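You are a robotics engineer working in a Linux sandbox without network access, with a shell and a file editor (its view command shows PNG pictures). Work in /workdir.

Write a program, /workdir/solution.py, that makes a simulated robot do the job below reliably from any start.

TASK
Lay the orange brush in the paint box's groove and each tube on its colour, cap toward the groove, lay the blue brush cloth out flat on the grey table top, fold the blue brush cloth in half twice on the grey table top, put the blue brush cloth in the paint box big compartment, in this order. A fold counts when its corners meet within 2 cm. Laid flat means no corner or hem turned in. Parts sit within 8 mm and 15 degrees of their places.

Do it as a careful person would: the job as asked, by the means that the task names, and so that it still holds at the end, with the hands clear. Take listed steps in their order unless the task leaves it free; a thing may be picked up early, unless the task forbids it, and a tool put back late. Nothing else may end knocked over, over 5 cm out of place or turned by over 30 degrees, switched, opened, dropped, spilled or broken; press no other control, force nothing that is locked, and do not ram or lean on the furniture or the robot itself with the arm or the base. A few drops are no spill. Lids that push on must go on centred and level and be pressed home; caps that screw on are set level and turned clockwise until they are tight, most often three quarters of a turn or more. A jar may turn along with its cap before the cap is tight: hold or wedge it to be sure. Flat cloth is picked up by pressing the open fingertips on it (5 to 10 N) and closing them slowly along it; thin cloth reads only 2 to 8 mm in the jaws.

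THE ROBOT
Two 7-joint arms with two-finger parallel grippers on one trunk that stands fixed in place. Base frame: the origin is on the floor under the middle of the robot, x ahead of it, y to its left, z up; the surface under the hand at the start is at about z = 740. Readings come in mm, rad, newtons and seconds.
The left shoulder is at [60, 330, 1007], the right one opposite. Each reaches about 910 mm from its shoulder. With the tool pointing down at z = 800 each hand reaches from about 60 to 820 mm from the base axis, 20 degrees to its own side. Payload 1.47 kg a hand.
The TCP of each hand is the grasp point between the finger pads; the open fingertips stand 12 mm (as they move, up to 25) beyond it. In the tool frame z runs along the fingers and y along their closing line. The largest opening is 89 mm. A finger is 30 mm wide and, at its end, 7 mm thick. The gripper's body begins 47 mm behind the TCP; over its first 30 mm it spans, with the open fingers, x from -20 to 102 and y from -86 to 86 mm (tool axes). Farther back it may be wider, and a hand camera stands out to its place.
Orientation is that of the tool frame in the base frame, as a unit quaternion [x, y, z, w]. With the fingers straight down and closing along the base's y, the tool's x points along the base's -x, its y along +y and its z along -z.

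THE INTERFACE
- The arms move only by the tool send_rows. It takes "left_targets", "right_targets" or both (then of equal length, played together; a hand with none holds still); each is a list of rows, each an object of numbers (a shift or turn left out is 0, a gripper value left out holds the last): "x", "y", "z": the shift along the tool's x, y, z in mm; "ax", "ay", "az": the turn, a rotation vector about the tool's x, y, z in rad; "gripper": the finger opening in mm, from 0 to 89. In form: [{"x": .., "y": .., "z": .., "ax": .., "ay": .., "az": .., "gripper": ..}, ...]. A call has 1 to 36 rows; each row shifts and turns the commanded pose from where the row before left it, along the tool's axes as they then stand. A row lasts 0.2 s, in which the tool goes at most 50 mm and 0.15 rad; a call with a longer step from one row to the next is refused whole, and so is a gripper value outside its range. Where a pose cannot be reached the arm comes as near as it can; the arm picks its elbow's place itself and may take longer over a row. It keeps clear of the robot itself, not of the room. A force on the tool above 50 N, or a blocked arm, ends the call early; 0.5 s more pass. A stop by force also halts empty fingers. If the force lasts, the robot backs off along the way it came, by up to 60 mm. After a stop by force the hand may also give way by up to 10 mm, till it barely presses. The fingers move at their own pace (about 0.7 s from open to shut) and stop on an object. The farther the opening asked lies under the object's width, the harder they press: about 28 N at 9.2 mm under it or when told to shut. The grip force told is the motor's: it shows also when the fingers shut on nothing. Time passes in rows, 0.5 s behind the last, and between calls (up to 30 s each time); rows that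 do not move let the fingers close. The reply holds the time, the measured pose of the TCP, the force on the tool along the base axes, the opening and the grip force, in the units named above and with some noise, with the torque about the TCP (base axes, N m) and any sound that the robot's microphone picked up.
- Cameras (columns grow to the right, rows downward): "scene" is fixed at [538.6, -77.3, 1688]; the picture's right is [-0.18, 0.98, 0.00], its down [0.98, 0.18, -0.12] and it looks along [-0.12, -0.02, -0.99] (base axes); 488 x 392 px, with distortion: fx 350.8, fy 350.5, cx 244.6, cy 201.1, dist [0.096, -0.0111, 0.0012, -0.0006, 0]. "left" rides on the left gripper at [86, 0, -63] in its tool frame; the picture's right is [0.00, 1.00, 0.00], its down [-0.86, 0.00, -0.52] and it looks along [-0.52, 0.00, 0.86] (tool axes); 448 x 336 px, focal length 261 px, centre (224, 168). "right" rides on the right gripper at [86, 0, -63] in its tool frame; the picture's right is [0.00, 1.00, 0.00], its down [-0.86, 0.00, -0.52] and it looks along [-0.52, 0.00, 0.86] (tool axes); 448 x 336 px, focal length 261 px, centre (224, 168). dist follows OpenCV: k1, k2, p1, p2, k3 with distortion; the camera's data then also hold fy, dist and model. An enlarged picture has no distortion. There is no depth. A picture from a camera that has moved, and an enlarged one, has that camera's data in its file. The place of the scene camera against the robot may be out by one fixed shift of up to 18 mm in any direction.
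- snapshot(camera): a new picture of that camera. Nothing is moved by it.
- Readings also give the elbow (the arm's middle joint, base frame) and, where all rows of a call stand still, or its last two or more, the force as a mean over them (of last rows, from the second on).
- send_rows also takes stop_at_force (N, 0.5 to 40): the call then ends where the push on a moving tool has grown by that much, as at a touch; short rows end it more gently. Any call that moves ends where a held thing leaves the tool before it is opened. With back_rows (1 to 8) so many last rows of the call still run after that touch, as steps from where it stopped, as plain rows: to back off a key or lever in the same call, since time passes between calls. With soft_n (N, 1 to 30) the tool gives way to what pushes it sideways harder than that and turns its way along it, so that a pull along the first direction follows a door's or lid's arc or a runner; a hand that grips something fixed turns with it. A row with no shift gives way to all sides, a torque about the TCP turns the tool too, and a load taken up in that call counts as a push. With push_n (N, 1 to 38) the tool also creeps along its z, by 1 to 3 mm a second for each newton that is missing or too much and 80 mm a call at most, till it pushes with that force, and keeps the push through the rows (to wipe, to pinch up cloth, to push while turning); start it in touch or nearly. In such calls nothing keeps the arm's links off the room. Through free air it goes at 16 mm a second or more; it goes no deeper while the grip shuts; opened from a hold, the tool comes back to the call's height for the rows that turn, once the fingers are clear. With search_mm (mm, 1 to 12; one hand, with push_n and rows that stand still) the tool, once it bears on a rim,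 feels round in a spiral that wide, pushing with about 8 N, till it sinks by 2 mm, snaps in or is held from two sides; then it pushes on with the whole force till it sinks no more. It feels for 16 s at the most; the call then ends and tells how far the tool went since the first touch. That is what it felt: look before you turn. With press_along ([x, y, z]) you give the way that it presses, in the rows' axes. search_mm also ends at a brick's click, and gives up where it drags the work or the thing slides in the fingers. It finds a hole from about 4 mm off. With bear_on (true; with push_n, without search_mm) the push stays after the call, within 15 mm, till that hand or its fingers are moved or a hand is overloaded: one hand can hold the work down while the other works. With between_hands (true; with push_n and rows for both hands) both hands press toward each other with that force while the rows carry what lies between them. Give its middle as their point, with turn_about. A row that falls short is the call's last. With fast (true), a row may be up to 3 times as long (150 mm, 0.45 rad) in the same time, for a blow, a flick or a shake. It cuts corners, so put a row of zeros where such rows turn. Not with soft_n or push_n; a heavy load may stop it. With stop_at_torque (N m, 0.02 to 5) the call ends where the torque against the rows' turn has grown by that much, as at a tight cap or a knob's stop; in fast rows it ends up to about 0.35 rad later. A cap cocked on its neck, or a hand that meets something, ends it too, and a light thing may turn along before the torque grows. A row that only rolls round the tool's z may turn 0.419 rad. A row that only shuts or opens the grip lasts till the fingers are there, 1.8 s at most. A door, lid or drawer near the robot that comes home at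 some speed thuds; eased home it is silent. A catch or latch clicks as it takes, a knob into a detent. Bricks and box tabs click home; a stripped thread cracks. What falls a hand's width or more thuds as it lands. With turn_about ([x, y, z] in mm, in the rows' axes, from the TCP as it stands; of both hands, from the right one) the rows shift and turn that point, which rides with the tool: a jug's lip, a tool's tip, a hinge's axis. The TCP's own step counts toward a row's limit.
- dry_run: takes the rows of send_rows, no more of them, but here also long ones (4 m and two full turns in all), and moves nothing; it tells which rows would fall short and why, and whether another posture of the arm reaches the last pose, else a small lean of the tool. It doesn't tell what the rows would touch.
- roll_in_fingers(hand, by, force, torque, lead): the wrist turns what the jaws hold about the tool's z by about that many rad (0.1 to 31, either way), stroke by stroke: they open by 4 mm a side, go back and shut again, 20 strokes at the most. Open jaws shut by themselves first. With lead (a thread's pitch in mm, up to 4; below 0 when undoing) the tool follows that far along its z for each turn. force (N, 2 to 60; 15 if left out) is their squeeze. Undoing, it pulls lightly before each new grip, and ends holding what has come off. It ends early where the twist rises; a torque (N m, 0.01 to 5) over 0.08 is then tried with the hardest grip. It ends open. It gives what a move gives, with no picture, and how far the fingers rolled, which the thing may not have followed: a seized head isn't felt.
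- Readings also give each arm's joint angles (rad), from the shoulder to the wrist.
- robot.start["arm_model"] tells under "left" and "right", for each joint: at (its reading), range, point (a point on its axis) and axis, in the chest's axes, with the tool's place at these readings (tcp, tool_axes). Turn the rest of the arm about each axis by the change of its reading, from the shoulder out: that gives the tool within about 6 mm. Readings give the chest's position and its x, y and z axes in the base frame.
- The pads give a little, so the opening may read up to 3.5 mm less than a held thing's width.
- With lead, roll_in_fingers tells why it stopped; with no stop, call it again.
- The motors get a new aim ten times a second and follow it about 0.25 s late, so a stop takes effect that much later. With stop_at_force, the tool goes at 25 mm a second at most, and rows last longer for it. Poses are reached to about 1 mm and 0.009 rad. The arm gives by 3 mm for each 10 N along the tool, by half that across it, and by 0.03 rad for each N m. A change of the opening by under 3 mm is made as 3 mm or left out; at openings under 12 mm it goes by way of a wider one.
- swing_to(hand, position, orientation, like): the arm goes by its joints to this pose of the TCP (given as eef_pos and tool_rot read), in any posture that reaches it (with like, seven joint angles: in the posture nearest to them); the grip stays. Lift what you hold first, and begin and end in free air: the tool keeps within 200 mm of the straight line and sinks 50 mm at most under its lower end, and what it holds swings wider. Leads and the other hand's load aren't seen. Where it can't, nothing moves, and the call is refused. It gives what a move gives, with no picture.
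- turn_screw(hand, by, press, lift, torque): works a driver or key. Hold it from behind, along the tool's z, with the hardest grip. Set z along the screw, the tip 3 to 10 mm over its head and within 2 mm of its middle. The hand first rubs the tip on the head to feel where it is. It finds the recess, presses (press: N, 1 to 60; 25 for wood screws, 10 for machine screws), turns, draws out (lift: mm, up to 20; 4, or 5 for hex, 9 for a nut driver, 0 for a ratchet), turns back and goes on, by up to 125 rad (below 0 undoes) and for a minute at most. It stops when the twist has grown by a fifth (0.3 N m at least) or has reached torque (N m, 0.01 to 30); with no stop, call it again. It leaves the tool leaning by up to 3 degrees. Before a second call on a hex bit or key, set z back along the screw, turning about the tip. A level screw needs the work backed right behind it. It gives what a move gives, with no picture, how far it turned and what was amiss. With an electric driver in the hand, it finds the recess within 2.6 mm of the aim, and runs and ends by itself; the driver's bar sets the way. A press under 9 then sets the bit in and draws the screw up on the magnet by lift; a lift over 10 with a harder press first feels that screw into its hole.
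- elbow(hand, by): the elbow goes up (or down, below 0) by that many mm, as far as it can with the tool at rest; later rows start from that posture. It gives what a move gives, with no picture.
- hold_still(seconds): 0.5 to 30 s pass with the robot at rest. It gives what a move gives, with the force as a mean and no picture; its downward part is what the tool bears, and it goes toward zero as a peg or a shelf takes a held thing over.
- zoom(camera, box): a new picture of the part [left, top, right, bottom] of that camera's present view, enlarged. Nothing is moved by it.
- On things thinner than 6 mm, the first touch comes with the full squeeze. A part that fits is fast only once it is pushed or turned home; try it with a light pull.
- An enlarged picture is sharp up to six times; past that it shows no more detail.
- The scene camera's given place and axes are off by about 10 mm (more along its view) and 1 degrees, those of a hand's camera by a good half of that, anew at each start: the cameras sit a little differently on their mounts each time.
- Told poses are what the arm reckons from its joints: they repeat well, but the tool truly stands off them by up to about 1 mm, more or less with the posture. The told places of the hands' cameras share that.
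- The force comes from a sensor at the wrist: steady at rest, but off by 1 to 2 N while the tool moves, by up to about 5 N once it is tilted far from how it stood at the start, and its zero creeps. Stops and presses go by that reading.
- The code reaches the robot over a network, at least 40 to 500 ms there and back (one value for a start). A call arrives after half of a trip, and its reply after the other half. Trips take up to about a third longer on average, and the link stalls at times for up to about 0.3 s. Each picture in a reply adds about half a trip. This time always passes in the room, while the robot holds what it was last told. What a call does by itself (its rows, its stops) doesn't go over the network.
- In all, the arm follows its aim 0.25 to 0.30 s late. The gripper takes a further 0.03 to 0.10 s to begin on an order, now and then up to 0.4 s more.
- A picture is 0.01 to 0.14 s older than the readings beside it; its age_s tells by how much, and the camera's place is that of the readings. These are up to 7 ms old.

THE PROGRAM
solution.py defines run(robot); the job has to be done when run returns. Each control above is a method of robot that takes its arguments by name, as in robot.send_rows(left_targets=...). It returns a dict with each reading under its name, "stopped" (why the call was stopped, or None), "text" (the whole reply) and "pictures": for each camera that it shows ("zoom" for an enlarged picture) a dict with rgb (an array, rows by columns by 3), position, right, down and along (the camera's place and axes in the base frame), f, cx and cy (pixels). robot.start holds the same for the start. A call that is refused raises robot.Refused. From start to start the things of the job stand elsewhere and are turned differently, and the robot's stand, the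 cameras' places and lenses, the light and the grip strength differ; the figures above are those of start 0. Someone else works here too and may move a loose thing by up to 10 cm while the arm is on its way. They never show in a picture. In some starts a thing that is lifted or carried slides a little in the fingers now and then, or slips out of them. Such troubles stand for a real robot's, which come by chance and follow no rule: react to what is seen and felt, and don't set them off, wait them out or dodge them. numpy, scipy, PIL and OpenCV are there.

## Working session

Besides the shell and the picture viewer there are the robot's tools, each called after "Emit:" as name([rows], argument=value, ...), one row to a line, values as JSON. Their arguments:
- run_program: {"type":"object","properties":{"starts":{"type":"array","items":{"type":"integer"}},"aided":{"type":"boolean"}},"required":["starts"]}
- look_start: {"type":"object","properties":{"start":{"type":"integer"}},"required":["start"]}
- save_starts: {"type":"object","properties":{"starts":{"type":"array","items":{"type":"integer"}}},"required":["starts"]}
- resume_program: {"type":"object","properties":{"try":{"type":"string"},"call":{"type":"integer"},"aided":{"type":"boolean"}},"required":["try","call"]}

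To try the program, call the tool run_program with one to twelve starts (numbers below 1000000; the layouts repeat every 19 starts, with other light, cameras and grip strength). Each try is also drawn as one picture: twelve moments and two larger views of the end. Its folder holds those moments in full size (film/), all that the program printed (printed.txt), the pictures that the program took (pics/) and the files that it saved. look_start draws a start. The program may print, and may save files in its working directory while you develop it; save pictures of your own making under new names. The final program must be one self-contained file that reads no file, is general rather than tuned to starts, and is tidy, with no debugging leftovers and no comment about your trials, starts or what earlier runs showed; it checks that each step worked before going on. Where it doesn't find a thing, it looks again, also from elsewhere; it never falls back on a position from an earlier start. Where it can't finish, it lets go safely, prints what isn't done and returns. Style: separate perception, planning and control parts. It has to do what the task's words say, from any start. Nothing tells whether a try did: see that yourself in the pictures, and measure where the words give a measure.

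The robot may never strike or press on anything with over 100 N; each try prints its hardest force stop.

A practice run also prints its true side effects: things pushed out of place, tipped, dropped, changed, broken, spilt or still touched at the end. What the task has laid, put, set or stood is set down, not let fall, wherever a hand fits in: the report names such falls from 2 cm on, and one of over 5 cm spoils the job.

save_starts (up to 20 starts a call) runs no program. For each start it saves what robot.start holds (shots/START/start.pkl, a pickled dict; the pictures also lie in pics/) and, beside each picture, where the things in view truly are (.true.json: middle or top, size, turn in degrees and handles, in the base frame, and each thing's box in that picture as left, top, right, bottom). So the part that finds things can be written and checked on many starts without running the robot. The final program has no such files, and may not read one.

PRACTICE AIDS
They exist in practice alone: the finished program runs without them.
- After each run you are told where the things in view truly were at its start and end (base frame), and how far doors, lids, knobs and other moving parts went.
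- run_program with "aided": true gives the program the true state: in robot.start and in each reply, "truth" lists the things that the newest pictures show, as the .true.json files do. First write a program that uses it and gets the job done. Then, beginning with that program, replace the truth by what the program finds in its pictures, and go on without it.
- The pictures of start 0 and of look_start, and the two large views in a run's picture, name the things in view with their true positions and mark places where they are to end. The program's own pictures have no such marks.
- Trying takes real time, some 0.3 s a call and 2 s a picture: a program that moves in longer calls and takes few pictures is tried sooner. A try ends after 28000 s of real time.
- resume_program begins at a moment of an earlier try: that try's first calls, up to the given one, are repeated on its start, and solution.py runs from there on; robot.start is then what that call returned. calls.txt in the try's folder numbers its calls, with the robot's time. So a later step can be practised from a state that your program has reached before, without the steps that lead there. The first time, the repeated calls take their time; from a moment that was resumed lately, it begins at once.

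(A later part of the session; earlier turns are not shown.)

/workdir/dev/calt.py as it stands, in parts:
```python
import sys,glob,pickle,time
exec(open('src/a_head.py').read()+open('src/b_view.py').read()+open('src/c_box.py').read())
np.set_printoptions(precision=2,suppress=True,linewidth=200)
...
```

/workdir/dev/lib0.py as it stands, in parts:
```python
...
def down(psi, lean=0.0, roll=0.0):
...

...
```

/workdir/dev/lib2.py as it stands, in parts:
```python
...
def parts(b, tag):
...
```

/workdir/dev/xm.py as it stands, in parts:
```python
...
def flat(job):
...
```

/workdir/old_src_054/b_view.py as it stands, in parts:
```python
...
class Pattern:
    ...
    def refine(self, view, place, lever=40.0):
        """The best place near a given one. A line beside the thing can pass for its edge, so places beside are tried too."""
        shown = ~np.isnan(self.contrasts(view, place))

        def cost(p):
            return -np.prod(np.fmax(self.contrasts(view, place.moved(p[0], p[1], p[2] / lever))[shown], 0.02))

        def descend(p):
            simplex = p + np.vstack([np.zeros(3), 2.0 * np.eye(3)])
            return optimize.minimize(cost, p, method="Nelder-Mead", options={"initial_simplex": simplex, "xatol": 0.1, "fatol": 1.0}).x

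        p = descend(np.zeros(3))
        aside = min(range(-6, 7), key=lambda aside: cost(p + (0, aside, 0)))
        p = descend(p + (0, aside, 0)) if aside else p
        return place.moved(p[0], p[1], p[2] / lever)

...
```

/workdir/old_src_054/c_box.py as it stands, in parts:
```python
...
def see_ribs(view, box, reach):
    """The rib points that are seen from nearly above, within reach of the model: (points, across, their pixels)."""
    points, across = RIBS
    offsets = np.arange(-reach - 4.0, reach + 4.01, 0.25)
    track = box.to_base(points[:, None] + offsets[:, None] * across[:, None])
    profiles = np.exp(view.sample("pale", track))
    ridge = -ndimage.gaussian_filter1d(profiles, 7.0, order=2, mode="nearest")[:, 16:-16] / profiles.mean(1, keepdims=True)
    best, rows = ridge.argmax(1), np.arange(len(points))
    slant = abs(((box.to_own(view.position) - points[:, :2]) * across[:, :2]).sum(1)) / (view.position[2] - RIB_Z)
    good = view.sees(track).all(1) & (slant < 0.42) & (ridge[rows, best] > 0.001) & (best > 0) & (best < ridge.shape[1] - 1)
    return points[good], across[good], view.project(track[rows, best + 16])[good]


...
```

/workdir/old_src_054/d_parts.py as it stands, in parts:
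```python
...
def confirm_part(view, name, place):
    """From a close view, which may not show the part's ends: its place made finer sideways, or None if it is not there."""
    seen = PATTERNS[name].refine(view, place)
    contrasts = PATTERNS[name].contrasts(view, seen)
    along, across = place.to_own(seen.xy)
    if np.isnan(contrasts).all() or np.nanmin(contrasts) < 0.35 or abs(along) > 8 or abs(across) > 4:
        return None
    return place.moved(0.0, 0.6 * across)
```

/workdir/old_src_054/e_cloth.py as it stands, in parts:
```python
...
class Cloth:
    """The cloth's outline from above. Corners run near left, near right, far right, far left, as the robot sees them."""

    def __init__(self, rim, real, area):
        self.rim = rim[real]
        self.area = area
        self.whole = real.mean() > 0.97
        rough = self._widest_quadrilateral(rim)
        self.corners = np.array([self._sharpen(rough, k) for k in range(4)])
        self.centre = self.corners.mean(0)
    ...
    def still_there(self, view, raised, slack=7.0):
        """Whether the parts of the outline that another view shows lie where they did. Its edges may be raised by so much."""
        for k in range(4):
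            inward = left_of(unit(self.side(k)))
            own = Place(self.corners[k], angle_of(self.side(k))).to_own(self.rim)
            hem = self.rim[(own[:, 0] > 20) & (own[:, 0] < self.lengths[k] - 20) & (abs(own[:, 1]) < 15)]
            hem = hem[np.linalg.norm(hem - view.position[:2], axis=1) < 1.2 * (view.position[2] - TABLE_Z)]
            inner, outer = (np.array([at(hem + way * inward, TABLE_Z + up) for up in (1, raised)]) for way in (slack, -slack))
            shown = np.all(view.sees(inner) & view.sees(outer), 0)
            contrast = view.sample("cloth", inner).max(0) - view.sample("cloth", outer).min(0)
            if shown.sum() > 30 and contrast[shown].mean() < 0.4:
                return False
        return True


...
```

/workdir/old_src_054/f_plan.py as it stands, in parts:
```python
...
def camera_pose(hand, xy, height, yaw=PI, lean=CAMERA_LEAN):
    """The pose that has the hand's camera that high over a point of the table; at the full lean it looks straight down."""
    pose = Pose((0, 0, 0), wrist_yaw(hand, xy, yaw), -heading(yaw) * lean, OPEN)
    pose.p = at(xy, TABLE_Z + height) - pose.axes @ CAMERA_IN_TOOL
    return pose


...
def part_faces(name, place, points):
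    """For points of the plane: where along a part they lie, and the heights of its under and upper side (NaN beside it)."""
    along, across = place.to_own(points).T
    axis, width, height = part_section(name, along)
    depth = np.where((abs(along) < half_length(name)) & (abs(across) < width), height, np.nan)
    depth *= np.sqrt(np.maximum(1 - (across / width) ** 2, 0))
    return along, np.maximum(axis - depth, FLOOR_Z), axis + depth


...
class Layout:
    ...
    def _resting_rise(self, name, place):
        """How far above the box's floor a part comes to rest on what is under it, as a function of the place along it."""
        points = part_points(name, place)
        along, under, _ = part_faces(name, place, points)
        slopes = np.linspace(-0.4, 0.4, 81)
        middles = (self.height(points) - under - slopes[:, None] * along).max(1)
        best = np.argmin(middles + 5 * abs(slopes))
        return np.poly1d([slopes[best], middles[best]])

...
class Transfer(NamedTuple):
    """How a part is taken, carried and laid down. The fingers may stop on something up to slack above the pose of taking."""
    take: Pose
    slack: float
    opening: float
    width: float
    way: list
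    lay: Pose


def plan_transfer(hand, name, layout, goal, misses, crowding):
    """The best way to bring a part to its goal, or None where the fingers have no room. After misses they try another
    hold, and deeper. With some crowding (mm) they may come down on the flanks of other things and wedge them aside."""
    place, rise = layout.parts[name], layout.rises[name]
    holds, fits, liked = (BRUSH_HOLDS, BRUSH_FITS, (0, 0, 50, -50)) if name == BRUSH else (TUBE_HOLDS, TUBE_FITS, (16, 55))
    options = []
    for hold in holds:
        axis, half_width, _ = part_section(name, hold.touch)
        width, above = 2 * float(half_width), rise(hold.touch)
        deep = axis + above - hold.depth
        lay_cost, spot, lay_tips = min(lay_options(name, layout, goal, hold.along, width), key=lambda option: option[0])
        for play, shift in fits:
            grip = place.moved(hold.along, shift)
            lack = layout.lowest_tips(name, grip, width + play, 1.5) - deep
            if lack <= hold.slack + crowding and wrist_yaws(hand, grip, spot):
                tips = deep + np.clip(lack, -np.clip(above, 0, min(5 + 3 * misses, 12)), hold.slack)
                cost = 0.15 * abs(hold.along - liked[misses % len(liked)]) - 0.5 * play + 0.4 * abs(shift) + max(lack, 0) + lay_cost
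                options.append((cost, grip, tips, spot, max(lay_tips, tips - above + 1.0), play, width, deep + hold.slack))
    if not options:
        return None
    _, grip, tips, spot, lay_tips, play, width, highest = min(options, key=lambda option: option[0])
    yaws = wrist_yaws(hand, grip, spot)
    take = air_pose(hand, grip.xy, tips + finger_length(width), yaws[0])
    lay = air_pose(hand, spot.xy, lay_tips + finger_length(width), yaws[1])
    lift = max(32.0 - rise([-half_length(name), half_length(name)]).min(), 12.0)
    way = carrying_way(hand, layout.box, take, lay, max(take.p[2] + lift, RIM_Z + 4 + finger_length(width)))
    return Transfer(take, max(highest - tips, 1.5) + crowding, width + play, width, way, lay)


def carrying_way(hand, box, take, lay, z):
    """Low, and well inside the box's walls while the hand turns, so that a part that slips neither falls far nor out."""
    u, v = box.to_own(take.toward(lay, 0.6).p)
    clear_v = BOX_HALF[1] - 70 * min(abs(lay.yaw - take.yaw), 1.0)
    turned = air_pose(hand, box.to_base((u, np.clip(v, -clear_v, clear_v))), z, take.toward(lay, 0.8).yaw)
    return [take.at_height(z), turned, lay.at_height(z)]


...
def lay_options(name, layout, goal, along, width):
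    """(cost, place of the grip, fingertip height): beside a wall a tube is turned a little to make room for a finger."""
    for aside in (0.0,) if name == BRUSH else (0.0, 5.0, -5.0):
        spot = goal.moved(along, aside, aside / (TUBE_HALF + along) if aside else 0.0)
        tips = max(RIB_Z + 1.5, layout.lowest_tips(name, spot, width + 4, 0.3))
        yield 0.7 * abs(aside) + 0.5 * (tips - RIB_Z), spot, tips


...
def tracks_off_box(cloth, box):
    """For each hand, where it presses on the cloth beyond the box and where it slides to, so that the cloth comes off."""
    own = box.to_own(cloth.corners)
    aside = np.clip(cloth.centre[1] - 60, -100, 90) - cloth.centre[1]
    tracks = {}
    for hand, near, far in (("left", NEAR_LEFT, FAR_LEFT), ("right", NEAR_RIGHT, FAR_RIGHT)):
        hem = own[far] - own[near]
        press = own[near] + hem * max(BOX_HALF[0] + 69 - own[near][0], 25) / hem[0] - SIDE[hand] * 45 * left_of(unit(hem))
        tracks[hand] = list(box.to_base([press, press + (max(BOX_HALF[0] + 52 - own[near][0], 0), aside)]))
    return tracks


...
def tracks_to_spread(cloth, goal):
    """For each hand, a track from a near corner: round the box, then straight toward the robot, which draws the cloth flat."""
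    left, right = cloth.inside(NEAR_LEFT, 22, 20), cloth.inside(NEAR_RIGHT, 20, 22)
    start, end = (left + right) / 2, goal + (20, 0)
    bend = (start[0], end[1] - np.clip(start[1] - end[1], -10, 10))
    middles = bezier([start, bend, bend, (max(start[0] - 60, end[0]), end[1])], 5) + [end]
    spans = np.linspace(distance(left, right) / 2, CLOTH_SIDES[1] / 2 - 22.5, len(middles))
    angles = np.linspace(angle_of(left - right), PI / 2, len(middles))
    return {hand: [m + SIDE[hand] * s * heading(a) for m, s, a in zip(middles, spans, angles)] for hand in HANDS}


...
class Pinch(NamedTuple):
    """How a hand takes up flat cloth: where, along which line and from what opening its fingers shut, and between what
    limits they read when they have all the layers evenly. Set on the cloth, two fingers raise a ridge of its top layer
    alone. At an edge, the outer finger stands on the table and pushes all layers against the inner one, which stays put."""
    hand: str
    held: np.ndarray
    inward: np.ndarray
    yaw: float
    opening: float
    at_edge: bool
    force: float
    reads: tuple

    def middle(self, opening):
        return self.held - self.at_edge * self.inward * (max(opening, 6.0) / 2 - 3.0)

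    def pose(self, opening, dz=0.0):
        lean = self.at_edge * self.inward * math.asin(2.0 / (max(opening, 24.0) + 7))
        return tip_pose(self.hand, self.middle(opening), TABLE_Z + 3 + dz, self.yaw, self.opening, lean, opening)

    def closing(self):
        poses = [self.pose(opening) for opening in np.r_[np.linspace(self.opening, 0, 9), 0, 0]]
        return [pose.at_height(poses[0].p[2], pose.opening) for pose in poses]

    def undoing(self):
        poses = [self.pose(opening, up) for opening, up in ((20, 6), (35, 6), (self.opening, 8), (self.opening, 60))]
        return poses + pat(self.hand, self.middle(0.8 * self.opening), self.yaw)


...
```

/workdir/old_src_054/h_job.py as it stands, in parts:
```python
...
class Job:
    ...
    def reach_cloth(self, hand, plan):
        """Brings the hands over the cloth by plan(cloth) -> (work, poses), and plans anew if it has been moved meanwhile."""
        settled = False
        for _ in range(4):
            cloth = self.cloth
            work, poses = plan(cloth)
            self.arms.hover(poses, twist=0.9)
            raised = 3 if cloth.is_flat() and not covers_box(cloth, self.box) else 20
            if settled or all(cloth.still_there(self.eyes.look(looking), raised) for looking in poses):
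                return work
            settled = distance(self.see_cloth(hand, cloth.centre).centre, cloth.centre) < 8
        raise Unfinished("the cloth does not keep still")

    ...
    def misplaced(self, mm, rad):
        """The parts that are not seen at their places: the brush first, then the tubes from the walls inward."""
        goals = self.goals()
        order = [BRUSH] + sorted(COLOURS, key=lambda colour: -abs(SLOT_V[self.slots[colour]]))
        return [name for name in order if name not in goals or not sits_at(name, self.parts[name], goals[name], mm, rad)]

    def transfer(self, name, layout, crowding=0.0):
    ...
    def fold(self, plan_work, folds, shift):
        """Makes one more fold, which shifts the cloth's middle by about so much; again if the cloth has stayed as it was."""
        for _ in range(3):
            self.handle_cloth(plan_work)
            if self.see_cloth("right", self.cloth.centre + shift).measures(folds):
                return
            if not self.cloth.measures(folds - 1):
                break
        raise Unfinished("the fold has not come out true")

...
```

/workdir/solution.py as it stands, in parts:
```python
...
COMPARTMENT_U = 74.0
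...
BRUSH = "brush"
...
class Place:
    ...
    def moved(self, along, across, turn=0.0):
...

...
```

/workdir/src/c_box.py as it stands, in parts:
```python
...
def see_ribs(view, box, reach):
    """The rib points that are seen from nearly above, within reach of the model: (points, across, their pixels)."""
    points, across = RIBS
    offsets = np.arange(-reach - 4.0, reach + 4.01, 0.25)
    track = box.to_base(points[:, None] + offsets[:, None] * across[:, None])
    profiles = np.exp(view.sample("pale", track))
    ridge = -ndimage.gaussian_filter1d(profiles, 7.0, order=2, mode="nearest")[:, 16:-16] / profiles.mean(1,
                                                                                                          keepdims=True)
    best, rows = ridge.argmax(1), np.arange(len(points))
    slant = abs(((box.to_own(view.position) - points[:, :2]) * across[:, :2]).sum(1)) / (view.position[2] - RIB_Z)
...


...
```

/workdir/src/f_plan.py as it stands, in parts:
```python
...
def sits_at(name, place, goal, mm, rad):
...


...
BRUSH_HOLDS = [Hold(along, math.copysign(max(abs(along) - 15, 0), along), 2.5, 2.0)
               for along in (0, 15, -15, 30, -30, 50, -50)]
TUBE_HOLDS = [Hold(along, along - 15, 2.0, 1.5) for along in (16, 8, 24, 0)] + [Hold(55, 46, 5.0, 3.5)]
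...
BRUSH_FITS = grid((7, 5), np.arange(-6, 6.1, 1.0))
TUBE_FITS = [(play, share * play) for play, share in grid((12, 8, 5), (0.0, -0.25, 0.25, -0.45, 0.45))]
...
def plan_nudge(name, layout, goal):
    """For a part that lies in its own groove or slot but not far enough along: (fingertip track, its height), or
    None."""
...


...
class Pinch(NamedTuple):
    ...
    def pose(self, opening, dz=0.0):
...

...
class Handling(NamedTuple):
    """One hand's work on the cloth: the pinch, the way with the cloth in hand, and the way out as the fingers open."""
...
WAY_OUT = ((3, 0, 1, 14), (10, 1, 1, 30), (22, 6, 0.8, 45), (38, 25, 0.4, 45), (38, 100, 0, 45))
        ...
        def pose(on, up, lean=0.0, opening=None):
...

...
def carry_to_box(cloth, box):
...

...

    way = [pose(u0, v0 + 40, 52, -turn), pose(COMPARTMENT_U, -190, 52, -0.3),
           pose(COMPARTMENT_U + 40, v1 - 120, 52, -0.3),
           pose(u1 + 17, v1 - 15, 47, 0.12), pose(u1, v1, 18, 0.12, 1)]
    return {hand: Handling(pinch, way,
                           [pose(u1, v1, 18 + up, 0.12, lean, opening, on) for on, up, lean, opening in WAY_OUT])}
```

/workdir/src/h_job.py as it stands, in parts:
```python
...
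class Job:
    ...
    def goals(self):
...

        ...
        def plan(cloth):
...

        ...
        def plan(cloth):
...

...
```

```bash
cd /workdir && python - <<'EOF'
import glob,re
def sub(f,old,new):
    p='src/'+f; s=open(p).read()
    pat=r'\s+'.join(map(re.escape,old.split()))
    assert len(re.findall(pat,s))==1,(f,old)
    open(p,'w').write(re.sub(pat,lambda m:new,s))
sub('b_view.py','The best place near a given one. A line beside the thing can pass for its edge, so places beside are tried too.','The best place near a given one. A line beside the thing can pass for its edge, so it looks aside too.')
sub('c_box.py','ridge = -ndimage.gaussian_filter1d(profiles, 7.0, order=2, mode="nearest")[:, 16:-16] / profiles.mean(1, keepdims=True)','ridge = -ndimage.gaussian_filter1d(profiles, 7.0, order=2, mode="nearest")[:, 16:-16]\n    ridge /= profiles.mean(1, keepdims=True)')
sub('d_parts.py',"From a close view, which may not show the part's ends: its place made finer sideways, or None if it is not there.","From a close view, which may not show the part's ends: its place made finer sideways, or None if it is gone.")
sub('e_cloth.py',"The cloth's outline from above. Corners run near left, near right, far right, far left, as the robot sees them.","The cloth's outline from above. Its corners run near left, near right, far right, far left.")
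sub('e_cloth.py',"Whether the parts of the outline that another view shows lie where they did. Its edges may be raised by so much.","Whether what another view shows of the outline lies where it did. Its edges may be raised by so much.")
sub('f_plan.py',"The pose that has the hand's camera that high over a point of the table; at the full lean it looks straight down.","The pose that has the hand's camera that high over a point; at the full lean it looks straight down.")
sub('f_plan.py',"For points of the plane: where along a part they lie, and the heights of its under and upper side (NaN beside it).","For points of the plane: where along a part they lie, and the heights of its two sides (NaN beside it).")
sub('f_plan.py',"How far above the box's floor a part comes to rest on what is under it, as a function of the place along it.","How far above the box's floor a part rests on what is under it, as a function of the place along it.")
sub('f_plan.py',"# How much wider than the part the fingers open, and how far off its axis they stand. The brush rolls out of a finger's # way.","# How much wider than the part the fingers open, and how far off its axis they stand. The brush rolls out of their way.")
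sub('f_plan.py',"How a part is taken, carried and laid down. The fingers may stop on something up to slack above the pose of taking.","How a part is taken, carried and laid down. A touch may stop the fingers up to slack above the taking pose.")
sub('f_plan.py',"holds, fits, liked = (BRUSH_HOLDS, BRUSH_FITS, (0, 0, 50, -50)) if name == BRUSH else (TUBE_HOLDS, TUBE_FITS, (16, 55))","holds, fits = (BRUSH_HOLDS, BRUSH_FITS) if name == BRUSH else (TUBE_HOLDS, TUBE_FITS)\n    liked = (0, 0, 50, -50) if name == BRUSH else (16, 55)")
sub('f_plan.py',"Low, and well inside the box's walls while the hand turns, so that a part that slips neither falls far nor out.","Low, and well inside the walls while the hand turns, so that a part that slips falls neither far nor out.")
sub('f_plan.py',"beside a wall a tube is turned a little to make room for a finger.","by a wall a tube is turned a little to make room for a finger.")
sub('f_plan.py',"For a part that lies in its own groove or slot but not far enough along:","For a part in its own groove or slot but not far enough along:")
sub('f_plan.py',"For each hand, where it presses on the cloth beyond the box and where it slides to, so that the cloth comes off.","For each hand, where it presses on the cloth beyond the box and where it slides to, to draw the cloth off.")
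sub('f_plan.py',"round the box, then straight toward the robot, which draws the cloth flat.","round the box, then toward the robot, which draws the cloth flat.")
sub('f_plan.py',"pushes all layers against the inner one, which stays put.","pushes all layers against the inner one.")
sub('f_plan.py',"# After a pinched edge has been laid down, the opening fingers go on over it and leave it flat: (ahead, up, lean, # opening).","# The opening fingers go on over a pinched edge that is laid down, and leave it flat: (ahead, up, lean, opening).")
sub('f_plan.py',"""way = [pose(u0, v0 + 40, 52, -turn), pose(COMPARTMENT_U, -190, 52, -0.3), pose(COMPARTMENT_U + 40, v1 - 120, 52, -0.3), pose(u1 + 17, v1 - 15, 47, 0.12), pose(u1, v1, 18, 0.12, 1)] return {hand: Handling(pinch, way, [pose(u1, v1, 18 + up, 0.12, lean, opening, on) for on, up, lean, opening in WAY_OUT])}""","""way = [pose(u0, v0 + 40, 52, -turn), pose(COMPARTMENT_U, -190, 52, -0.3),
           pose(COMPARTMENT_U + 40, v1 - 120, 52, -0.3), pose(u1 + 17, v1 - 15, 47, 0.12), pose(u1, v1, 18, 0.12, 1)]
    out = [pose(u1, v1, 18 + up, 0.12, lean, opening, on) for on, up, lean, opening in WAY_OUT]
    return {hand: Handling(pinch, way, out)}""")
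sub('h_job.py',"Brings the hands over the cloth by plan(cloth) -> (work, poses), and plans anew if it has been moved meanwhile.","Brings the hands over the cloth by plan(cloth) -> (work, poses), and plans anew if it has been moved.")
sub('h_job.py',"return [name for name in order if name not in goals or not sits_at(name, self.parts[name], goals[name], mm, rad)]","return [name for name in order\n                if name not in goals or not sits_at(name, self.parts[name], goals[name], mm, rad)]")
sub('h_job.py',"Makes one more fold, which shifts the cloth's middle by about so much; again if the cloth has stayed as it was.","Makes one more fold, which shifts the cloth's middle by about so much; again if it has stayed as it was.")
EOF
dev/build.sh final; awk 'length>120' solution.py; cp solution.py final_055.py
```

```text
1631 solution.py
```

Emit:
run_program(starts=[342,343,344,345,346,347,348,349,350,360])

```text
start 342: the program ran to its end; ended at 301 s after 123 calls; force stops 0; side effects: none; picture: runs/055_start342/film.png
truly, at the start (base frame, mm): white small tube middle [548.0, 146.0, 754.0], turned -90.0 degrees; yellow small tube middle [444.0, 14.0, 754.0], turned 90.0 degrees; red small tube middle [548.0, 15.0, 754.0], turned 90.0 degrees; green small tube middle [444.0, 146.0, 754.0], turned -90.0 degrees; blue small tube middle [496.0, 14.0, 754.0], turned 90.0 degrees; black small tube middle [496.0, 146.0, 754.0], turned -90.0 degrees; blue brush cloth middle [714.0, 22.0, 747.0], its own corners [[559.0, 201.0, 751.0], [513.0, -79.0, 741.0], [867.0, -151.0, 741.0], [907.0, 149.0, 741.0]], 100% lying open; grey table top top [573.0, -370.0, 740.0], turned 90.0 degrees; paint box big compartment top [512.0, 80.0, 746.0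], turned -90.0 degrees; canvas key middle [441.0, 319.0, 759.0], turned -180.0 degrees; canvas key middle [389.0, 319.0, 759.0], turned -180.0 degrees; paint box middle [438.0, 80.0, 753.0], turned -90.0 degrees; canvas key middle [493.0, 319.0, 759.0], turned -180.0 degrees; canvas key middle [337.0, 319.0, 759.0], turned -180.0 degrees; key rest middle [415.0, 355.0, 748.0], turned -90.0 degrees; canvas key middle [441.0, 399.0, 759.0], turned -180.0 degrees
truly, at the end (base frame, mm): white small tube middle [324.0, 184.0, 754.0], turned -5.0 degrees; yellow small tube middle [326.0, 143.0, 754.0], turned -4.0 degrees; red small tube middle [326.0, 102.0, 754.0], turned 0.0 degrees; green small tube middle [324.0, 61.0, 754.0], turned 0.0 degrees; blue small tube middle [324.0, 14.0, 754.0], turned -2.0 degrees; black small tube middle [324.0, -23.0, 754.0], turned 4.0 degrees; orange brush middle [397.0, 77.0, 752.0], turned -90.0 degrees; blue brush cloth middle [826.0, -23.0, 731.0], its own corners [[650.0, 132.0, 741.0], [656.0, -171.0, 741.0], [938.0, -164.0, 659.0], [936.0, 133.0, 673.0]], 82% lying open; grey table top top [573.0, -370.0, 740.0], turned 90.0 degrees; paint box big compartment top [512.0, 80.0, 746.0], turned -90.0 degrees; long stretcher bar middle [275.0, 660.0, 757.0], turned 90.0 degrees; canvas key middle [337.0, 399.0, 759.0], turned -180.0 degrees; canvas key middle [389.0, 399.0, 759.0], turned -180.0 degrees; canvas key middle [441.0, 399.0, 759.0], turned -180.0 degrees; canvas key middle [493.0, 399.0, 759.0], turned -180.0 degrees; folded t-shirt middle [385.0, -793.0, 771.0], turned -89.0 degrees
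Stopped: not at its place: white. Not done: laying the brush and the tubes in their places; laying the cloth flat; folding the cloth in half; folding it in half again; putting the cloth in the big compartment; making sure that the brush and the tubes are still in their places.

start 343: the program ran to its end; ended at 475 s after 188 calls; force stops 0; side effects: none; picture: runs/055_start343/film.png
truly, at the start (base frame, mm): white small tube middle [548.0, 246.0, 754.0], turned -90.0 degrees; yellow small tube middle [444.0, 114.0, 754.0], turned 90.0 degrees; red small tube middle [548.0, 114.0, 754.0], turned 90.0 degrees; green small tube middle [444.0, 246.0, 754.0], turned -90.0 degrees; blue small tube middle [496.0, 114.0, 754.0], turned 90.0 degrees; black small tube middle [496.0, 246.0, 754.0], turned -90.0 degrees; orange brush middle [589.0, 180.0, 752.0], turned -90.0 degrees; blue brush cloth middle [754.0, 210.0, 745.0], its own corners [[567.0, 351.0, 741.0], [580.0, 63.0, 752.0], [932.0, 63.0, 741.0], [928.0, 365.0, 741.0]], 100% lying open; grey table top top [572.0, -270.0, 740.0], turned 90.0 degrees; paint box big compartment top [512.0, 180.0, 746.0], turned -90.0 degrees; canvas key middle [441.0, 419.0, 759.0], turned -180.0 degrees; canvas key middle [493.0, 419.0, 759.0], turned -180.0 degrees; canvas key middle [389.0, 419.0, 759.0], turned -180.0 degrees; paint box middle [438.0, 180.0, 753.0], turned -90.0 degrees; key rest middle [415.0, 455.0, 748.0], turned -90.0 degrees; canvas key middle [441.0, 499.0, 759.0], turned 180.0 degrees
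truly, at the end (base frame, mm): white small tube middle [324.0, 286.0, 754.0], turned -4.0 degrees; yellow small tube middle [325.0, 246.0, 754.0], turned 0.0 degrees; red small tube middle [325.0, 201.0, 754.0], turned 1.0 degrees; green small tube middle [324.0, 159.0, 754.0], turned 0.0 degrees; blue small tube middle [325.0, 119.0, 754.0], turned 4.0 degrees; black small tube middle [325.0, 76.0, 754.0], turned 4.0 degrees; orange brush middle [399.0, 181.0, 752.0], turned -90.0 degrees; blue brush cloth middle [513.0, 184.0, 751.0], its own corners [[596.0, 108.0, 751.0], [592.0, 108.0, 747.0], [590.0, 109.0, 749.0], [580.0, 98.0, 750.0]], 27% lying open; grey table top top [572.0, -270.0, 740.0], turned 90.0 degrees; paint box big compartment top [512.0, 180.0, 746.0], turned -90.0 degrees; canvas key middle [337.0, 499.0, 759.0], turned 180.0 degrees; canvas key middle [389.0, 499.0, 759.0], turned 180.0 degrees; canvas key middle [441.0, 499.0, 759.0], turned 180.0 degrees; folded t-shirt middle [385.0, -693.0, 771.0], turned -89.0 degrees; key rest middle [415.0, 455.0, 748.0], turned -90.0 degrees; folded t-shirt middle [393.0, -688.0, 750.0], turned -91.0 degrees
Done.

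start 344: the program ran to its end; ended at 438 s after 186 calls; force stops 0; side effects: none; picture: runs/055_start344/film.png
truly, at the start (base frame, mm): white small tube middle [548.0, 246.0, 754.0], turned -90.0 degrees; yellow small tube middle [444.0, 114.0, 754.0], turned 90.0 degrees; red small tube middle [548.0, 115.0, 754.0], turned 90.0 degrees; green small tube middle [444.0, 246.0, 754.0], turned -90.0 degrees; blue small tube middle [496.0, 114.0, 754.0], turned 90.0 degrees; black small tube middle [496.0, 246.0, 754.0], turned -90.0 degrees; orange brush middle [589.0, 181.0, 752.0], turned -90.0 degrees; blue brush cloth middle [725.0, 130.0, 746.0], its own corners [[531.0, 264.0, 764.0], [553.0, -23.0, 741.0], [915.0, -2.0, 741.0], [882.0, 299.0, 741.0]], 100% lying open; grey table top top [573.0, -270.0, 740.0], turned 90.0 degrees; paint box big compartment top [512.0, 180.0, 746.0], turned -90.0 degrees; canvas key middle [337.0, 419.0, 759.0], turned -180.0 degrees; canvas key middle [389.0, 419.0, 759.0], turned -180.0 degrees; canvas key middle [441.0, 419.0, 759.0], turned -180.0 degrees; paint box middle [438.0, 180.0, 753.0], turned -90.0 degrees; canvas key middle [493.0, 419.0, 759.0], turned -180.0 degrees; key rest middle [415.0, 455.0, 748.0], turned -90.0 degrees
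truly, at the end (base frame, mm): white small tube middle [325.0, 289.0, 754.0], turned -4.0 degrees; yellow small tube middle [324.0, 248.0, 754.0], turned 0.0 degrees; red small tube middle [324.0, 204.0, 754.0], turned 0.0 degrees; green small tube middle [325.0, 162.0, 754.0], turned 1.0 degrees; blue small tube middle [324.0, 117.0, 754.0], turned 0.0 degrees; black small tube middle [324.0, 77.0, 754.0], turned 4.0 degrees; orange brush middle [398.0, 178.0, 752.0], turned -90.0 degrees; blue brush cloth middle [515.0, 181.0, 751.0], its own corners [[592.0, 104.0, 752.0], [592.0, 102.0, 747.0], [590.0, 102.0, 749.0], [589.0, 96.0, 750.0]], 27% lying open; grey table top top [573.0, -270.0, 740.0], turned 90.0 degrees; paint box big compartment top [512.0, 181.0, 746.0], turned -90.0 degrees; canvas key middle [337.0, 499.0, 759.0], turned -180.0 degrees; canvas key middle [389.0, 499.0, 759.0], turned -180.0 degrees; canvas key middle [441.0, 499.0, 759.0], turned -180.0 degrees; folded t-shirt middle [385.0, -693.0, 771.0], turned -89.0 degrees; canvas key middle [337.0, 419.0, 759.0], turned -180.0 degrees; canvas key middle [389.0, 419.0, 759.0], turned -180.0 degrees
Done.

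start 345: the program ran to its end; ended at 451 s after 186 calls; force stops 0; side effects: none; picture: runs/055_start345/film.png
truly, at the start (base frame, mm): white small tube middle [548.0, 296.0, 754.0], turned -90.0 degrees; yellow small tube middle [444.0, 164.0, 754.0], turned 90.0 degrees; red small tube middle [548.0, 165.0, 754.0], turned 90.0 degrees; green small tube middle [444.0, 296.0, 754.0], turned -90.0 degrees; blue small tube middle [496.0, 164.0, 754.0], turned 90.0 degrees; black small tube middle [496.0, 296.0, 754.0], turned -90.0 degrees; orange brush middle [589.0, 231.0, 752.0], turned -90.0 degrees; blue brush cloth middle [763.0, 214.0, 745.0], its own corners [[576.0, 348.0, 747.0], [597.0, 60.0, 741.0], [928.0, 82.0, 741.0], [923.0, 381.0, 741.0]], 99% lying open; grey table top top [573.0, -220.0, 740.0], turned 90.0 degrees; paint box big compartment top [512.0, 230.0, 746.0], turned -90.0 degrees; canvas key middle [441.0, 469.0, 759.0], turned -180.0 degrees; canvas key middle [389.0, 469.0, 759.0], turned -180.0 degrees; canvas key middle [493.0, 469.0, 759.0], turned -180.0 degrees; canvas key middle [337.0, 469.0, 759.0], turned -180.0 degrees; key rest middle [415.0, 505.0, 748.0], turned -90.0 degrees; canvas key middle [441.0, 549.0, 759.0], turned -180.0 degrees
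truly, at the end (base frame, mm): white small tube middle [325.0, 337.0, 754.0], turned -5.0 degrees; yellow small tube middle [324.0, 295.0, 754.0], turned 0.0 degrees; red small tube middle [323.0, 254.0, 754.0], turned 0.0 degrees; green small tube middle [325.0, 211.0, 754.0], turned -1.0 degrees; blue small tube middle [324.0, 166.0, 754.0], turned 0.0 degrees; black small tube middle [325.0, 126.0, 754.0], turned 4.0 degrees; orange brush middle [397.0, 229.0, 752.0], turned -90.0 degrees; blue brush cloth middle [510.0, 228.0, 752.0], its own corners [[580.0, 143.0, 752.0], [580.0, 142.0, 747.0], [578.0, 143.0, 749.0], [574.0, 134.0, 750.0]], 27% lying open; grey table top top [573.0, -220.0, 740.0], turned 90.0 degrees; paint box big compartment top [512.0, 231.0, 746.0], turned -90.0 degrees; canvas key middle [337.0, 549.0, 759.0], turned -180.0 degrees; canvas key middle [389.0, 549.0, 759.0], turned -180.0 degrees; folded t-shirt middle [385.0, -643.0, 771.0], turned -89.0 degrees; canvas key middle [337.0, 469.0, 759.0], turned -180.0 degrees; canvas key middle [389.0, 469.0, 759.0], turned -180.0 degrees; canvas key middle [441.0, 549.0, 759.0], turned -180.0 degrees
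Done.

start 346: the program ran to its end; ended at 496 s after 182 calls; force stops 0; side effects: none; picture: runs/055_start346/film.png
truly, at the start (base frame, mm): white small tube middle [548.0, 246.0, 754.0], turned -90.0 degrees; yellow small tube middle [444.0, 114.0, 754.0], turned 90.0 degrees; red small tube middle [548.0, 114.0, 754.0], turned 90.0 degrees; green small tube middle [444.0, 246.0, 754.0], turned -90.0 degrees; blue small tube middle [496.0, 114.0, 754.0], turned 90.0 degrees; black small tube middle [496.0, 246.0, 754.0], turned -90.0 degrees; blue brush cloth middle [736.0, 174.0, 746.0], its own corners [[572.0, 346.0, 761.0], [543.0, 53.0, 766.0], [896.0, 6.0, 741.0], [926.0, 307.0, 741.0]], 100% lying open; grey table top top [572.0, -270.0, 740.0], turned 90.0 degrees; paint box big compartment top [512.0, 180.0, 746.0], turned -90.0 degrees; paint box middle [438.0, 180.0, 753.0], turned -90.0 degrees; canvas key middle [441.0, 419.0, 759.0], turned -180.0 degrees; canvas key middle [493.0, 419.0, 759.0], turned -180.0 degrees; canvas key middle [389.0, 419.0, 759.0], turned -180.0 degrees; key rest middle [415.0, 455.0, 748.0], turned -90.0 degrees; canvas key middle [441.0, 499.0, 759.0], turned 180.0 degrees; canvas key middle [493.0, 499.0, 759.0], turned 180.0 degrees
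truly, at the end (base frame, mm): white small tube middle [324.0, 285.0, 754.0], turned -4.0 degrees; yellow small tube middle [325.0, 244.0, 754.0], turned 0.0 degrees; red small tube middle [325.0, 203.0, 754.0], turned 0.0 degrees; green small tube middle [324.0, 160.0, 754.0], turned 0.0 degrees; blue small tube middle [324.0, 115.0, 754.0], turned 0.0 degrees; black small tube middle [325.0, 76.0, 754.0], turned 4.0 degrees; orange brush middle [398.0, 177.0, 752.0], turned -90.0 degrees; blue brush cloth middle [510.0, 179.0, 751.0], its own corners [[585.0, 100.0, 752.0], [592.0, 100.0, 747.0], [588.0, 103.0, 749.0], [581.0, 93.0, 750.0]], 27% lying open; grey table top top [572.0, -270.0, 740.0], turned 90.0 degrees; paint box big compartment top [512.0, 180.0, 746.0], turned -90.0 degrees; canvas key middle [337.0, 499.0, 759.0], turned 180.0 degrees; canvas key middle [389.0, 499.0, 759.0], turned 180.0 degrees; canvas key middle [441.0, 499.0, 759.0], turned 180.0 degrees; folded t-shirt middle [385.0, -693.0, 771.0], turned -89.0 degrees; canvas key middle [337.0, 419.0, 759.0], turned -180.0 degrees; canvas key middle [389.0, 419.0, 759.0], turned -180.0 degrees
Done.

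start 347: the program ran to its end; ended at 508 s after 211 calls; force stops 0; side effects: none; picture: runs/055_start347/film.png
truly, at the start (base frame, mm): white small tube middle [548.0, 246.0, 754.0], turned -90.0 degrees; yellow small tube middle [444.0, 114.0, 754.0], turned 90.0 degrees; red small tube middle [548.0, 115.0, 754.0], turned 90.0 degrees; green small tube middle [444.0, 246.0, 754.0], turned -90.0 degrees; blue small tube middle [496.0, 114.0, 754.0], turned 90.0 degrees; black small tube middle [496.0, 246.0, 754.0], turned -90.0 degrees; orange brush middle [589.0, 181.0, 752.0], turned -90.0 degrees; blue brush cloth middle [745.0, 186.0, 745.0], its own corners [[542.0, 306.0, 762.0], [589.0, 16.0, 757.0], [943.0, 66.0, 741.0], [894.0, 364.0, 741.0]], 100% lying open; grey table top top [573.0, -270.0, 740.0], turned 90.0 degrees; paint box big compartment top [512.0, 180.0, 746.0], turned -90.0 degrees; paint box middle [438.0, 180.0, 753.0], turned -90.0 degrees; canvas key middle [389.0, 419.0, 759.0], turned -180.0 degrees; canvas key middle [337.0, 419.0, 759.0], turned -180.0 degrees; canvas key middle [441.0, 419.0, 759.0], turned -180.0 degrees; canvas key middle [493.0, 419.0, 759.0], turned -180.0 degrees; key rest middle [415.0, 455.0, 748.0], turned -90.0 degrees
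truly, at the end (base frame, mm): white small tube middle [325.0, 288.0, 754.0], turned -5.0 degrees; yellow small tube middle [322.0, 247.0, 754.0], turned -1.0 degrees; red small tube middle [323.0, 203.0, 754.0], turned 0.0 degrees; green small tube middle [325.0, 160.0, 754.0], turned 0.0 degrees; blue small tube middle [324.0, 118.0, 754.0], turned 0.0 degrees; black small tube middle [324.0, 77.0, 754.0], turned 4.0 degrees; orange brush middle [398.0, 178.0, 752.0], turned -90.0 degrees; blue brush cloth middle [521.0, 184.0, 753.0], its own corners [[607.0, 106.0, 751.0], [604.0, 105.0, 747.0], [572.0, 99.0, 749.0], [600.0, 104.0, 748.0]], 25% lying open; grey table top top [573.0, -270.0, 740.0], turned 90.0 degrees; paint box big compartment top [512.0, 181.0, 746.0], turned -90.0 degrees; canvas key middle [337.0, 499.0, 759.0], turned -180.0 degrees; canvas key middle [389.0, 499.0, 759.0], turned -180.0 degrees; folded t-shirt middle [385.0, -693.0, 771.0], turned -89.0 degrees; canvas key middle [441.0, 499.0, 759.0], turned -180.0 degrees; canvas key middle [337.0, 419.0, 759.0], turned -180.0 degrees; canvas key middle [389.0, 419.0, 759.0], turned -180.0 degrees
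Done.

start 348: the program ran to its end; ended at 504 s after 196 calls; force stops 0; side effects: none; picture: runs/055_start348/film.png
truly, at the start (base frame, mm): white small tube middle [548.0, 246.0, 754.0], turned -90.0 degrees; yellow small tube middle [444.0, 114.0, 754.0], turned 90.0 degrees; red small tube middle [548.0, 115.0, 754.0], turned 90.0 degrees; green small tube middle [444.0, 246.0, 754.0], turned -90.0 degrees; blue small tube middle [496.0, 114.0, 754.0], turned 90.0 degrees; black small tube middle [496.0, 246.0, 754.0], turned -90.0 degrees; blue brush cloth middle [738.0, 120.0, 745.0], its own corners [[575.0, 291.0, 748.0], [542.0, 3.0, 741.0], [900.0, -44.0, 741.0], [925.0, 257.0, 741.0]], 100% lying open; grey table top top [573.0, -270.0, 740.0], turned 90.0 degrees; paint box big compartment top [512.0, 180.0, 746.0], turned -90.0 degrees; canvas key middle [493.0, 419.0, 759.0], turned -180.0 degrees; canvas key middle [441.0, 419.0, 759.0], turned -180.0 degrees; canvas key middle [389.0, 419.0, 759.0], turned -180.0 degrees; canvas key middle [493.0, 499.0, 759.0], turned -180.0 degrees; canvas key middle [441.0, 499.0, 759.0], turned -180.0 degrees; key rest middle [415.0, 455.0, 748.0], turned -90.0 degrees; canvas key middle [389.0, 499.0, 759.0], turned -180.0 degrees
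truly, at the end (base frame, mm): white small tube middle [322.0, 291.0, 754.0], turned -1.0 degrees; yellow small tube middle [325.0, 245.0, 754.0], turned -1.0 degrees; red small tube middle [324.0, 203.0, 754.0], turned 0.0 degrees; green small tube middle [323.0, 160.0, 754.0], turned 0.0 degrees; blue small tube middle [323.0, 113.0, 754.0], turned -2.0 degrees; black small tube middle [322.0, 77.0, 754.0], turned 4.0 degrees; orange brush middle [397.0, 179.0, 752.0], turned -90.0 degrees; blue brush cloth middle [518.0, 174.0, 752.0], its own corners [[585.0, 94.0, 752.0], [594.0, 87.0, 747.0], [591.0, 89.0, 749.0], [573.0, 86.0, 750.0]], 27% lying open; grey table top top [573.0, -270.0, 740.0], turned 90.0 degrees; paint box big compartment top [512.0, 180.0, 746.0], turned -90.0 degrees; canvas key middle [337.0, 499.0, 759.0], turned -180.0 degrees; canvas key middle [389.0, 499.0, 759.0], turned -180.0 degrees; folded t-shirt middle [385.0, -693.0, 771.0], turned -89.0 degrees; canvas key middle [441.0, 499.0, 759.0], turned -180.0 degrees; canvas key middle [337.0, 419.0, 759.0], turned -180.0 degrees; canvas key middle [389.0, 419.0, 759.0], turned -180.0 degrees
Stopped: not at its place: white. Not done: making sure that the brush and the tubes are still in their places.

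start 349: the program ran to its end; ended at 478 s after 185 calls; force stops 0; side effects: none; picture: runs/055_start349/film.png
truly, at the start (base frame, mm): white small tube middle [548.0, 246.0, 754.0], turned -90.0 degrees; yellow small tube middle [444.0, 114.0, 754.0], turned 90.0 degrees; red small tube middle [548.0, 114.0, 754.0], turned 90.0 degrees; green small tube middle [444.0, 246.0, 754.0], turned -90.0 degrees; blue small tube middle [496.0, 114.0, 754.0], turned 90.0 degrees; black small tube middle [496.0, 246.0, 754.0], turned -90.0 degrees; orange brush middle [589.0, 180.0, 752.0], turned -90.0 degrees; blue brush cloth middle [762.0, 202.0, 745.0], its own corners [[553.0, 308.0, 766.0], [617.0, 20.0, 754.0], [949.0, 104.0, 762.0], [902.0, 383.0, 741.0]], 98% lying open; grey table top top [572.0, -270.0, 740.0], turned 90.0 degrees; paint box big compartment top [512.0, 180.0, 746.0], turned -90.0 degrees; canvas key middle [389.0, 419.0, 759.0], turned -180.0 degrees; canvas key middle [337.0, 419.0, 759.0], turned -180.0 degrees; paint box middle [438.0, 180.0, 753.0], turned -90.0 degrees; canvas key middle [441.0, 419.0, 759.0], turned -180.0 degrees; canvas key middle [493.0, 419.0, 759.0], turned -180.0 degrees; key rest middle [415.0, 455.0, 748.0], turned -90.0 degrees
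truly, at the end (base frame, mm): white small tube middle [325.0, 288.0, 754.0], turned -5.0 degrees; yellow small tube middle [324.0, 248.0, 754.0], turned 0.0 degrees; red small tube middle [325.0, 205.0, 754.0], turned 0.0 degrees; green small tube middle [326.0, 163.0, 754.0], turned 0.0 degrees; blue small tube middle [324.0, 117.0, 754.0], turned 0.0 degrees; black small tube middle [322.0, 77.0, 754.0], turned 3.0 degrees; orange brush middle [397.0, 181.0, 752.0], turned -91.0 degrees; blue brush cloth middle [513.0, 184.0, 752.0], its own corners [[593.0, 110.0, 753.0], [591.0, 103.0, 747.0], [591.0, 106.0, 749.0], [584.0, 105.0, 750.0]], 26% lying open; grey table top top [572.0, -270.0, 740.0], turned 90.0 degrees; paint box big compartment top [512.0, 181.0, 746.0], turned -90.0 degrees; canvas key middle [337.0, 499.0, 759.0], turned 180.0 degrees; canvas key middle [389.0, 499.0, 759.0], turned 180.0 degrees; canvas key middle [441.0, 499.0, 759.0], turned 180.0 degrees; folded t-shirt middle [385.0, -693.0, 771.0], turned -89.0 degrees; canvas key middle [337.0, 419.0, 759.0], turned -180.0 degrees; canvas key middle [389.0, 419.0, 759.0], turned -180.0 degrees
Done.

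start 350: the program ran to its end; ended at 447 s after 187 calls; force stops 0; side effects: none; picture: runs/055_start350/film.png
truly, at the start (base frame, mm): white small tube middle [548.0, 296.0, 754.0], turned -90.0 degrees; yellow small tube middle [444.0, 164.0, 754.0], turned 90.0 degrees; red small tube middle [548.0, 165.0, 754.0], turned 90.0 degrees; green small tube middle [444.0, 296.0, 754.0], turned -90.0 degrees; blue small tube middle [496.0, 164.0, 754.0], turned 90.0 degrees; black small tube middle [496.0, 296.0, 754.0], turned -90.0 degrees; orange brush middle [589.0, 231.0, 752.0], turned -90.0 degrees; blue brush cloth middle [721.0, 164.0, 746.0], its own corners [[532.0, 304.0, 771.0], [544.0, 17.0, 741.0], [907.0, 26.0, 741.0], [884.0, 328.0, 741.0]], 100% lying open; grey table top top [573.0, -220.0, 740.0], turned 90.0 degrees; paint box big compartment top [512.0, 230.0, 746.0], turned -90.0 degrees; paint box middle [438.0, 230.0, 753.0], turned -90.0 degrees; canvas key middle [441.0, 469.0, 759.0], turned -180.0 degrees; canvas key middle [389.0, 469.0, 759.0], turned -180.0 degrees; canvas key middle [493.0, 469.0, 759.0], turned -180.0 degrees; canvas key middle [337.0, 469.0, 759.0], turned -180.0 degrees; key rest middle [415.0, 505.0, 748.0], turned -90.0 degrees
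truly, at the end (base frame, mm): white small tube middle [328.0, 337.0, 754.0], turned -3.0 degrees; yellow small tube middle [324.0, 296.0, 754.0], turned 0.0 degrees; red small tube middle [324.0, 253.0, 754.0], turned 0.0 degrees; green small tube middle [325.0, 208.0, 754.0], turned 0.0 degrees; blue small tube middle [323.0, 169.0, 754.0], turned 4.0 degrees; black small tube middle [325.0, 127.0, 754.0], turned 6.0 degrees; orange brush middle [397.0, 228.0, 752.0], turned -90.0 degrees; blue brush cloth middle [515.0, 230.0, 751.0], its own corners [[592.0, 152.0, 753.0], [593.0, 149.0, 747.0], [589.0, 149.0, 748.0], [589.0, 147.0, 750.0]], 26% lying open; grey table top top [573.0, -220.0, 740.0], turned 90.0 degrees; paint box big compartment top [512.0, 230.0, 746.0], turned -90.0 degrees; canvas key middle [337.0, 549.0, 759.0], turned -180.0 degrees; canvas key middle [389.0, 549.0, 759.0], turned -180.0 degrees; folded t-shirt middle [385.0, -643.0, 771.0], turned -89.0 degrees; canvas key middle [337.0, 469.0, 759.0], turned -180.0 degrees; canvas key middle [389.0, 469.0, 759.0], turned -180.0 degrees; canvas key middle [441.0, 549.0, 759.0], turned -180.0 degrees
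Done.

start 360: the program ran to its end; ended at 442 s after 183 calls; force stops 0; side effects: none; picture: runs/055_start360/film.png
truly, at the start (base frame, mm): white small tube middle [548.0, 196.0, 754.0], turned -90.0 degrees; yellow small tube middle [444.0, 64.0, 754.0], turned 90.0 degrees; red small tube middle [548.0, 65.0, 754.0], turned 90.0 degrees; green small tube middle [444.0, 196.0, 754.0], turned -90.0 degrees; blue small tube middle [496.0, 64.0, 754.0], turned 90.0 degrees; black small tube middle [496.0, 196.0, 754.0], turned -90.0 degrees; blue brush cloth middle [724.0, 151.0, 747.0], its own corners [[533.0, 292.0, 759.0], [552.0, 1.0, 768.0], [908.0, 12.0, 741.0], [888.0, 314.0, 741.0]], 100% lying open; grey table top top [573.0, -320.0, 740.0], turned 90.0 degrees; paint box big compartment top [512.0, 130.0, 746.0], turned -90.0 degrees; canvas key middle [389.0, 369.0, 759.0], turned -180.0 degrees; canvas key middle [441.0, 369.0, 759.0], turned -180.0 degrees; canvas key middle [337.0, 369.0, 759.0], turned -180.0 degrees; paint box middle [438.0, 130.0, 753.0], turned -90.0 degrees; canvas key middle [493.0, 369.0, 759.0], turned -180.0 degrees; key rest middle [415.0, 405.0, 748.0], turned -90.0 degrees; canvas key middle [389.0, 449.0, 759.0], turned -180.0 degrees
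truly, at the end (base frame, mm): white small tube middle [323.0, 235.0, 754.0], turned -4.0 degrees; yellow small tube middle [323.0, 195.0, 754.0], turned -1.0 degrees; red small tube middle [324.0, 151.0, 754.0], turned 0.0 degrees; green small tube middle [323.0, 110.0, 754.0], turned 2.0 degrees; blue small tube middle [325.0, 67.0, 754.0], turned 3.0 degrees; black small tube middle [324.0, 26.0, 754.0], turned 6.0 degrees; orange brush middle [397.0, 129.0, 752.0], turned -90.0 degrees; blue brush cloth middle [506.0, 129.0, 753.0], its own corners [[577.0, 48.0, 752.0], [580.0, 49.0, 747.0], [579.0, 51.0, 749.0], [571.0, 37.0, 750.0]], 26% lying open; grey table top top [573.0, -320.0, 740.0], turned 90.0 degrees; paint box big compartment top [512.0, 130.0, 746.0], turned -90.0 degrees; canvas key middle [337.0, 449.0, 759.0], turned -180.0 degrees; canvas key middle [389.0, 449.0, 759.0], turned -180.0 degrees; canvas key middle [441.0, 449.0, 759.0], turned -180.0 degrees; long stretcher bar middle [275.0, 710.0, 757.0], turned 90.0 degrees; folded t-shirt middle [385.0, -743.0, 771.0], turned -89.0 degrees; canvas key middle [337.0, 369.0, 759.0], turned -180.0 degrees
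Done.
```

```bash
cd /workdir && ls runs/055_start342/pics | grep png | tr '\n' ' '; cat runs/055_start342/pics/$(ls runs/055_start342/pics | grep json | tail -1); echo; ls runs/055_start347/pics | grep png | tr '\n' ' '
```

```text
000_left.png 000_right.png 000_scene.png 002_scene.png 005_right.png 008_right.png 012_left.png 015_left.png 017_left.png 020_left.png 022_left.png 025_left.png 026_right.png 036_left.png 039_left.png 042_left.png 048_left.png 051_left.png 063_left.png 066_left.png 077_left.png 080_left.png 091_left.png 094_left.png 105_left.png 108_left.png 119_left.png 122_left.png 133_left.png 135_left.png 146_left.png {"position": [412.5, 84.0, 1149.8], "right": [0.0021, -1.0, 0.0086], "down": [-1.0, -0.002, 0.0056], "along": [-0.0055, -0.0086, -1.0], "f": 260.8, "cx": 224.0, "cy": 168.0, "age_s": 0.081}
000_left.png 000_right.png 000_scene.png 002_scene.png 005_right.png 008_right.png 016_left.png 019_left.png 021_left.png 024_left.png 026_left.png 030_left.png 031_right.png 042_left.png 045_left.png 048_left.png 060_left.png 063_left.png 074_left.png 077_left.png 092_left.png 095_left.png 106_left.png 109_left.png 120_left.png 123_left.png 134_left.png 137_left.png 148_left.png 150_left.png 152_left.png 153_right.png 163_right.png 168_left.png 169_right.png 182_right.png 185_left.png 186_right.png 202_right.png 204_right.png 214_right.png 216_right.png 226_right.png 229_left.png 232_left.png 243_left.png 245_left.png 
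```

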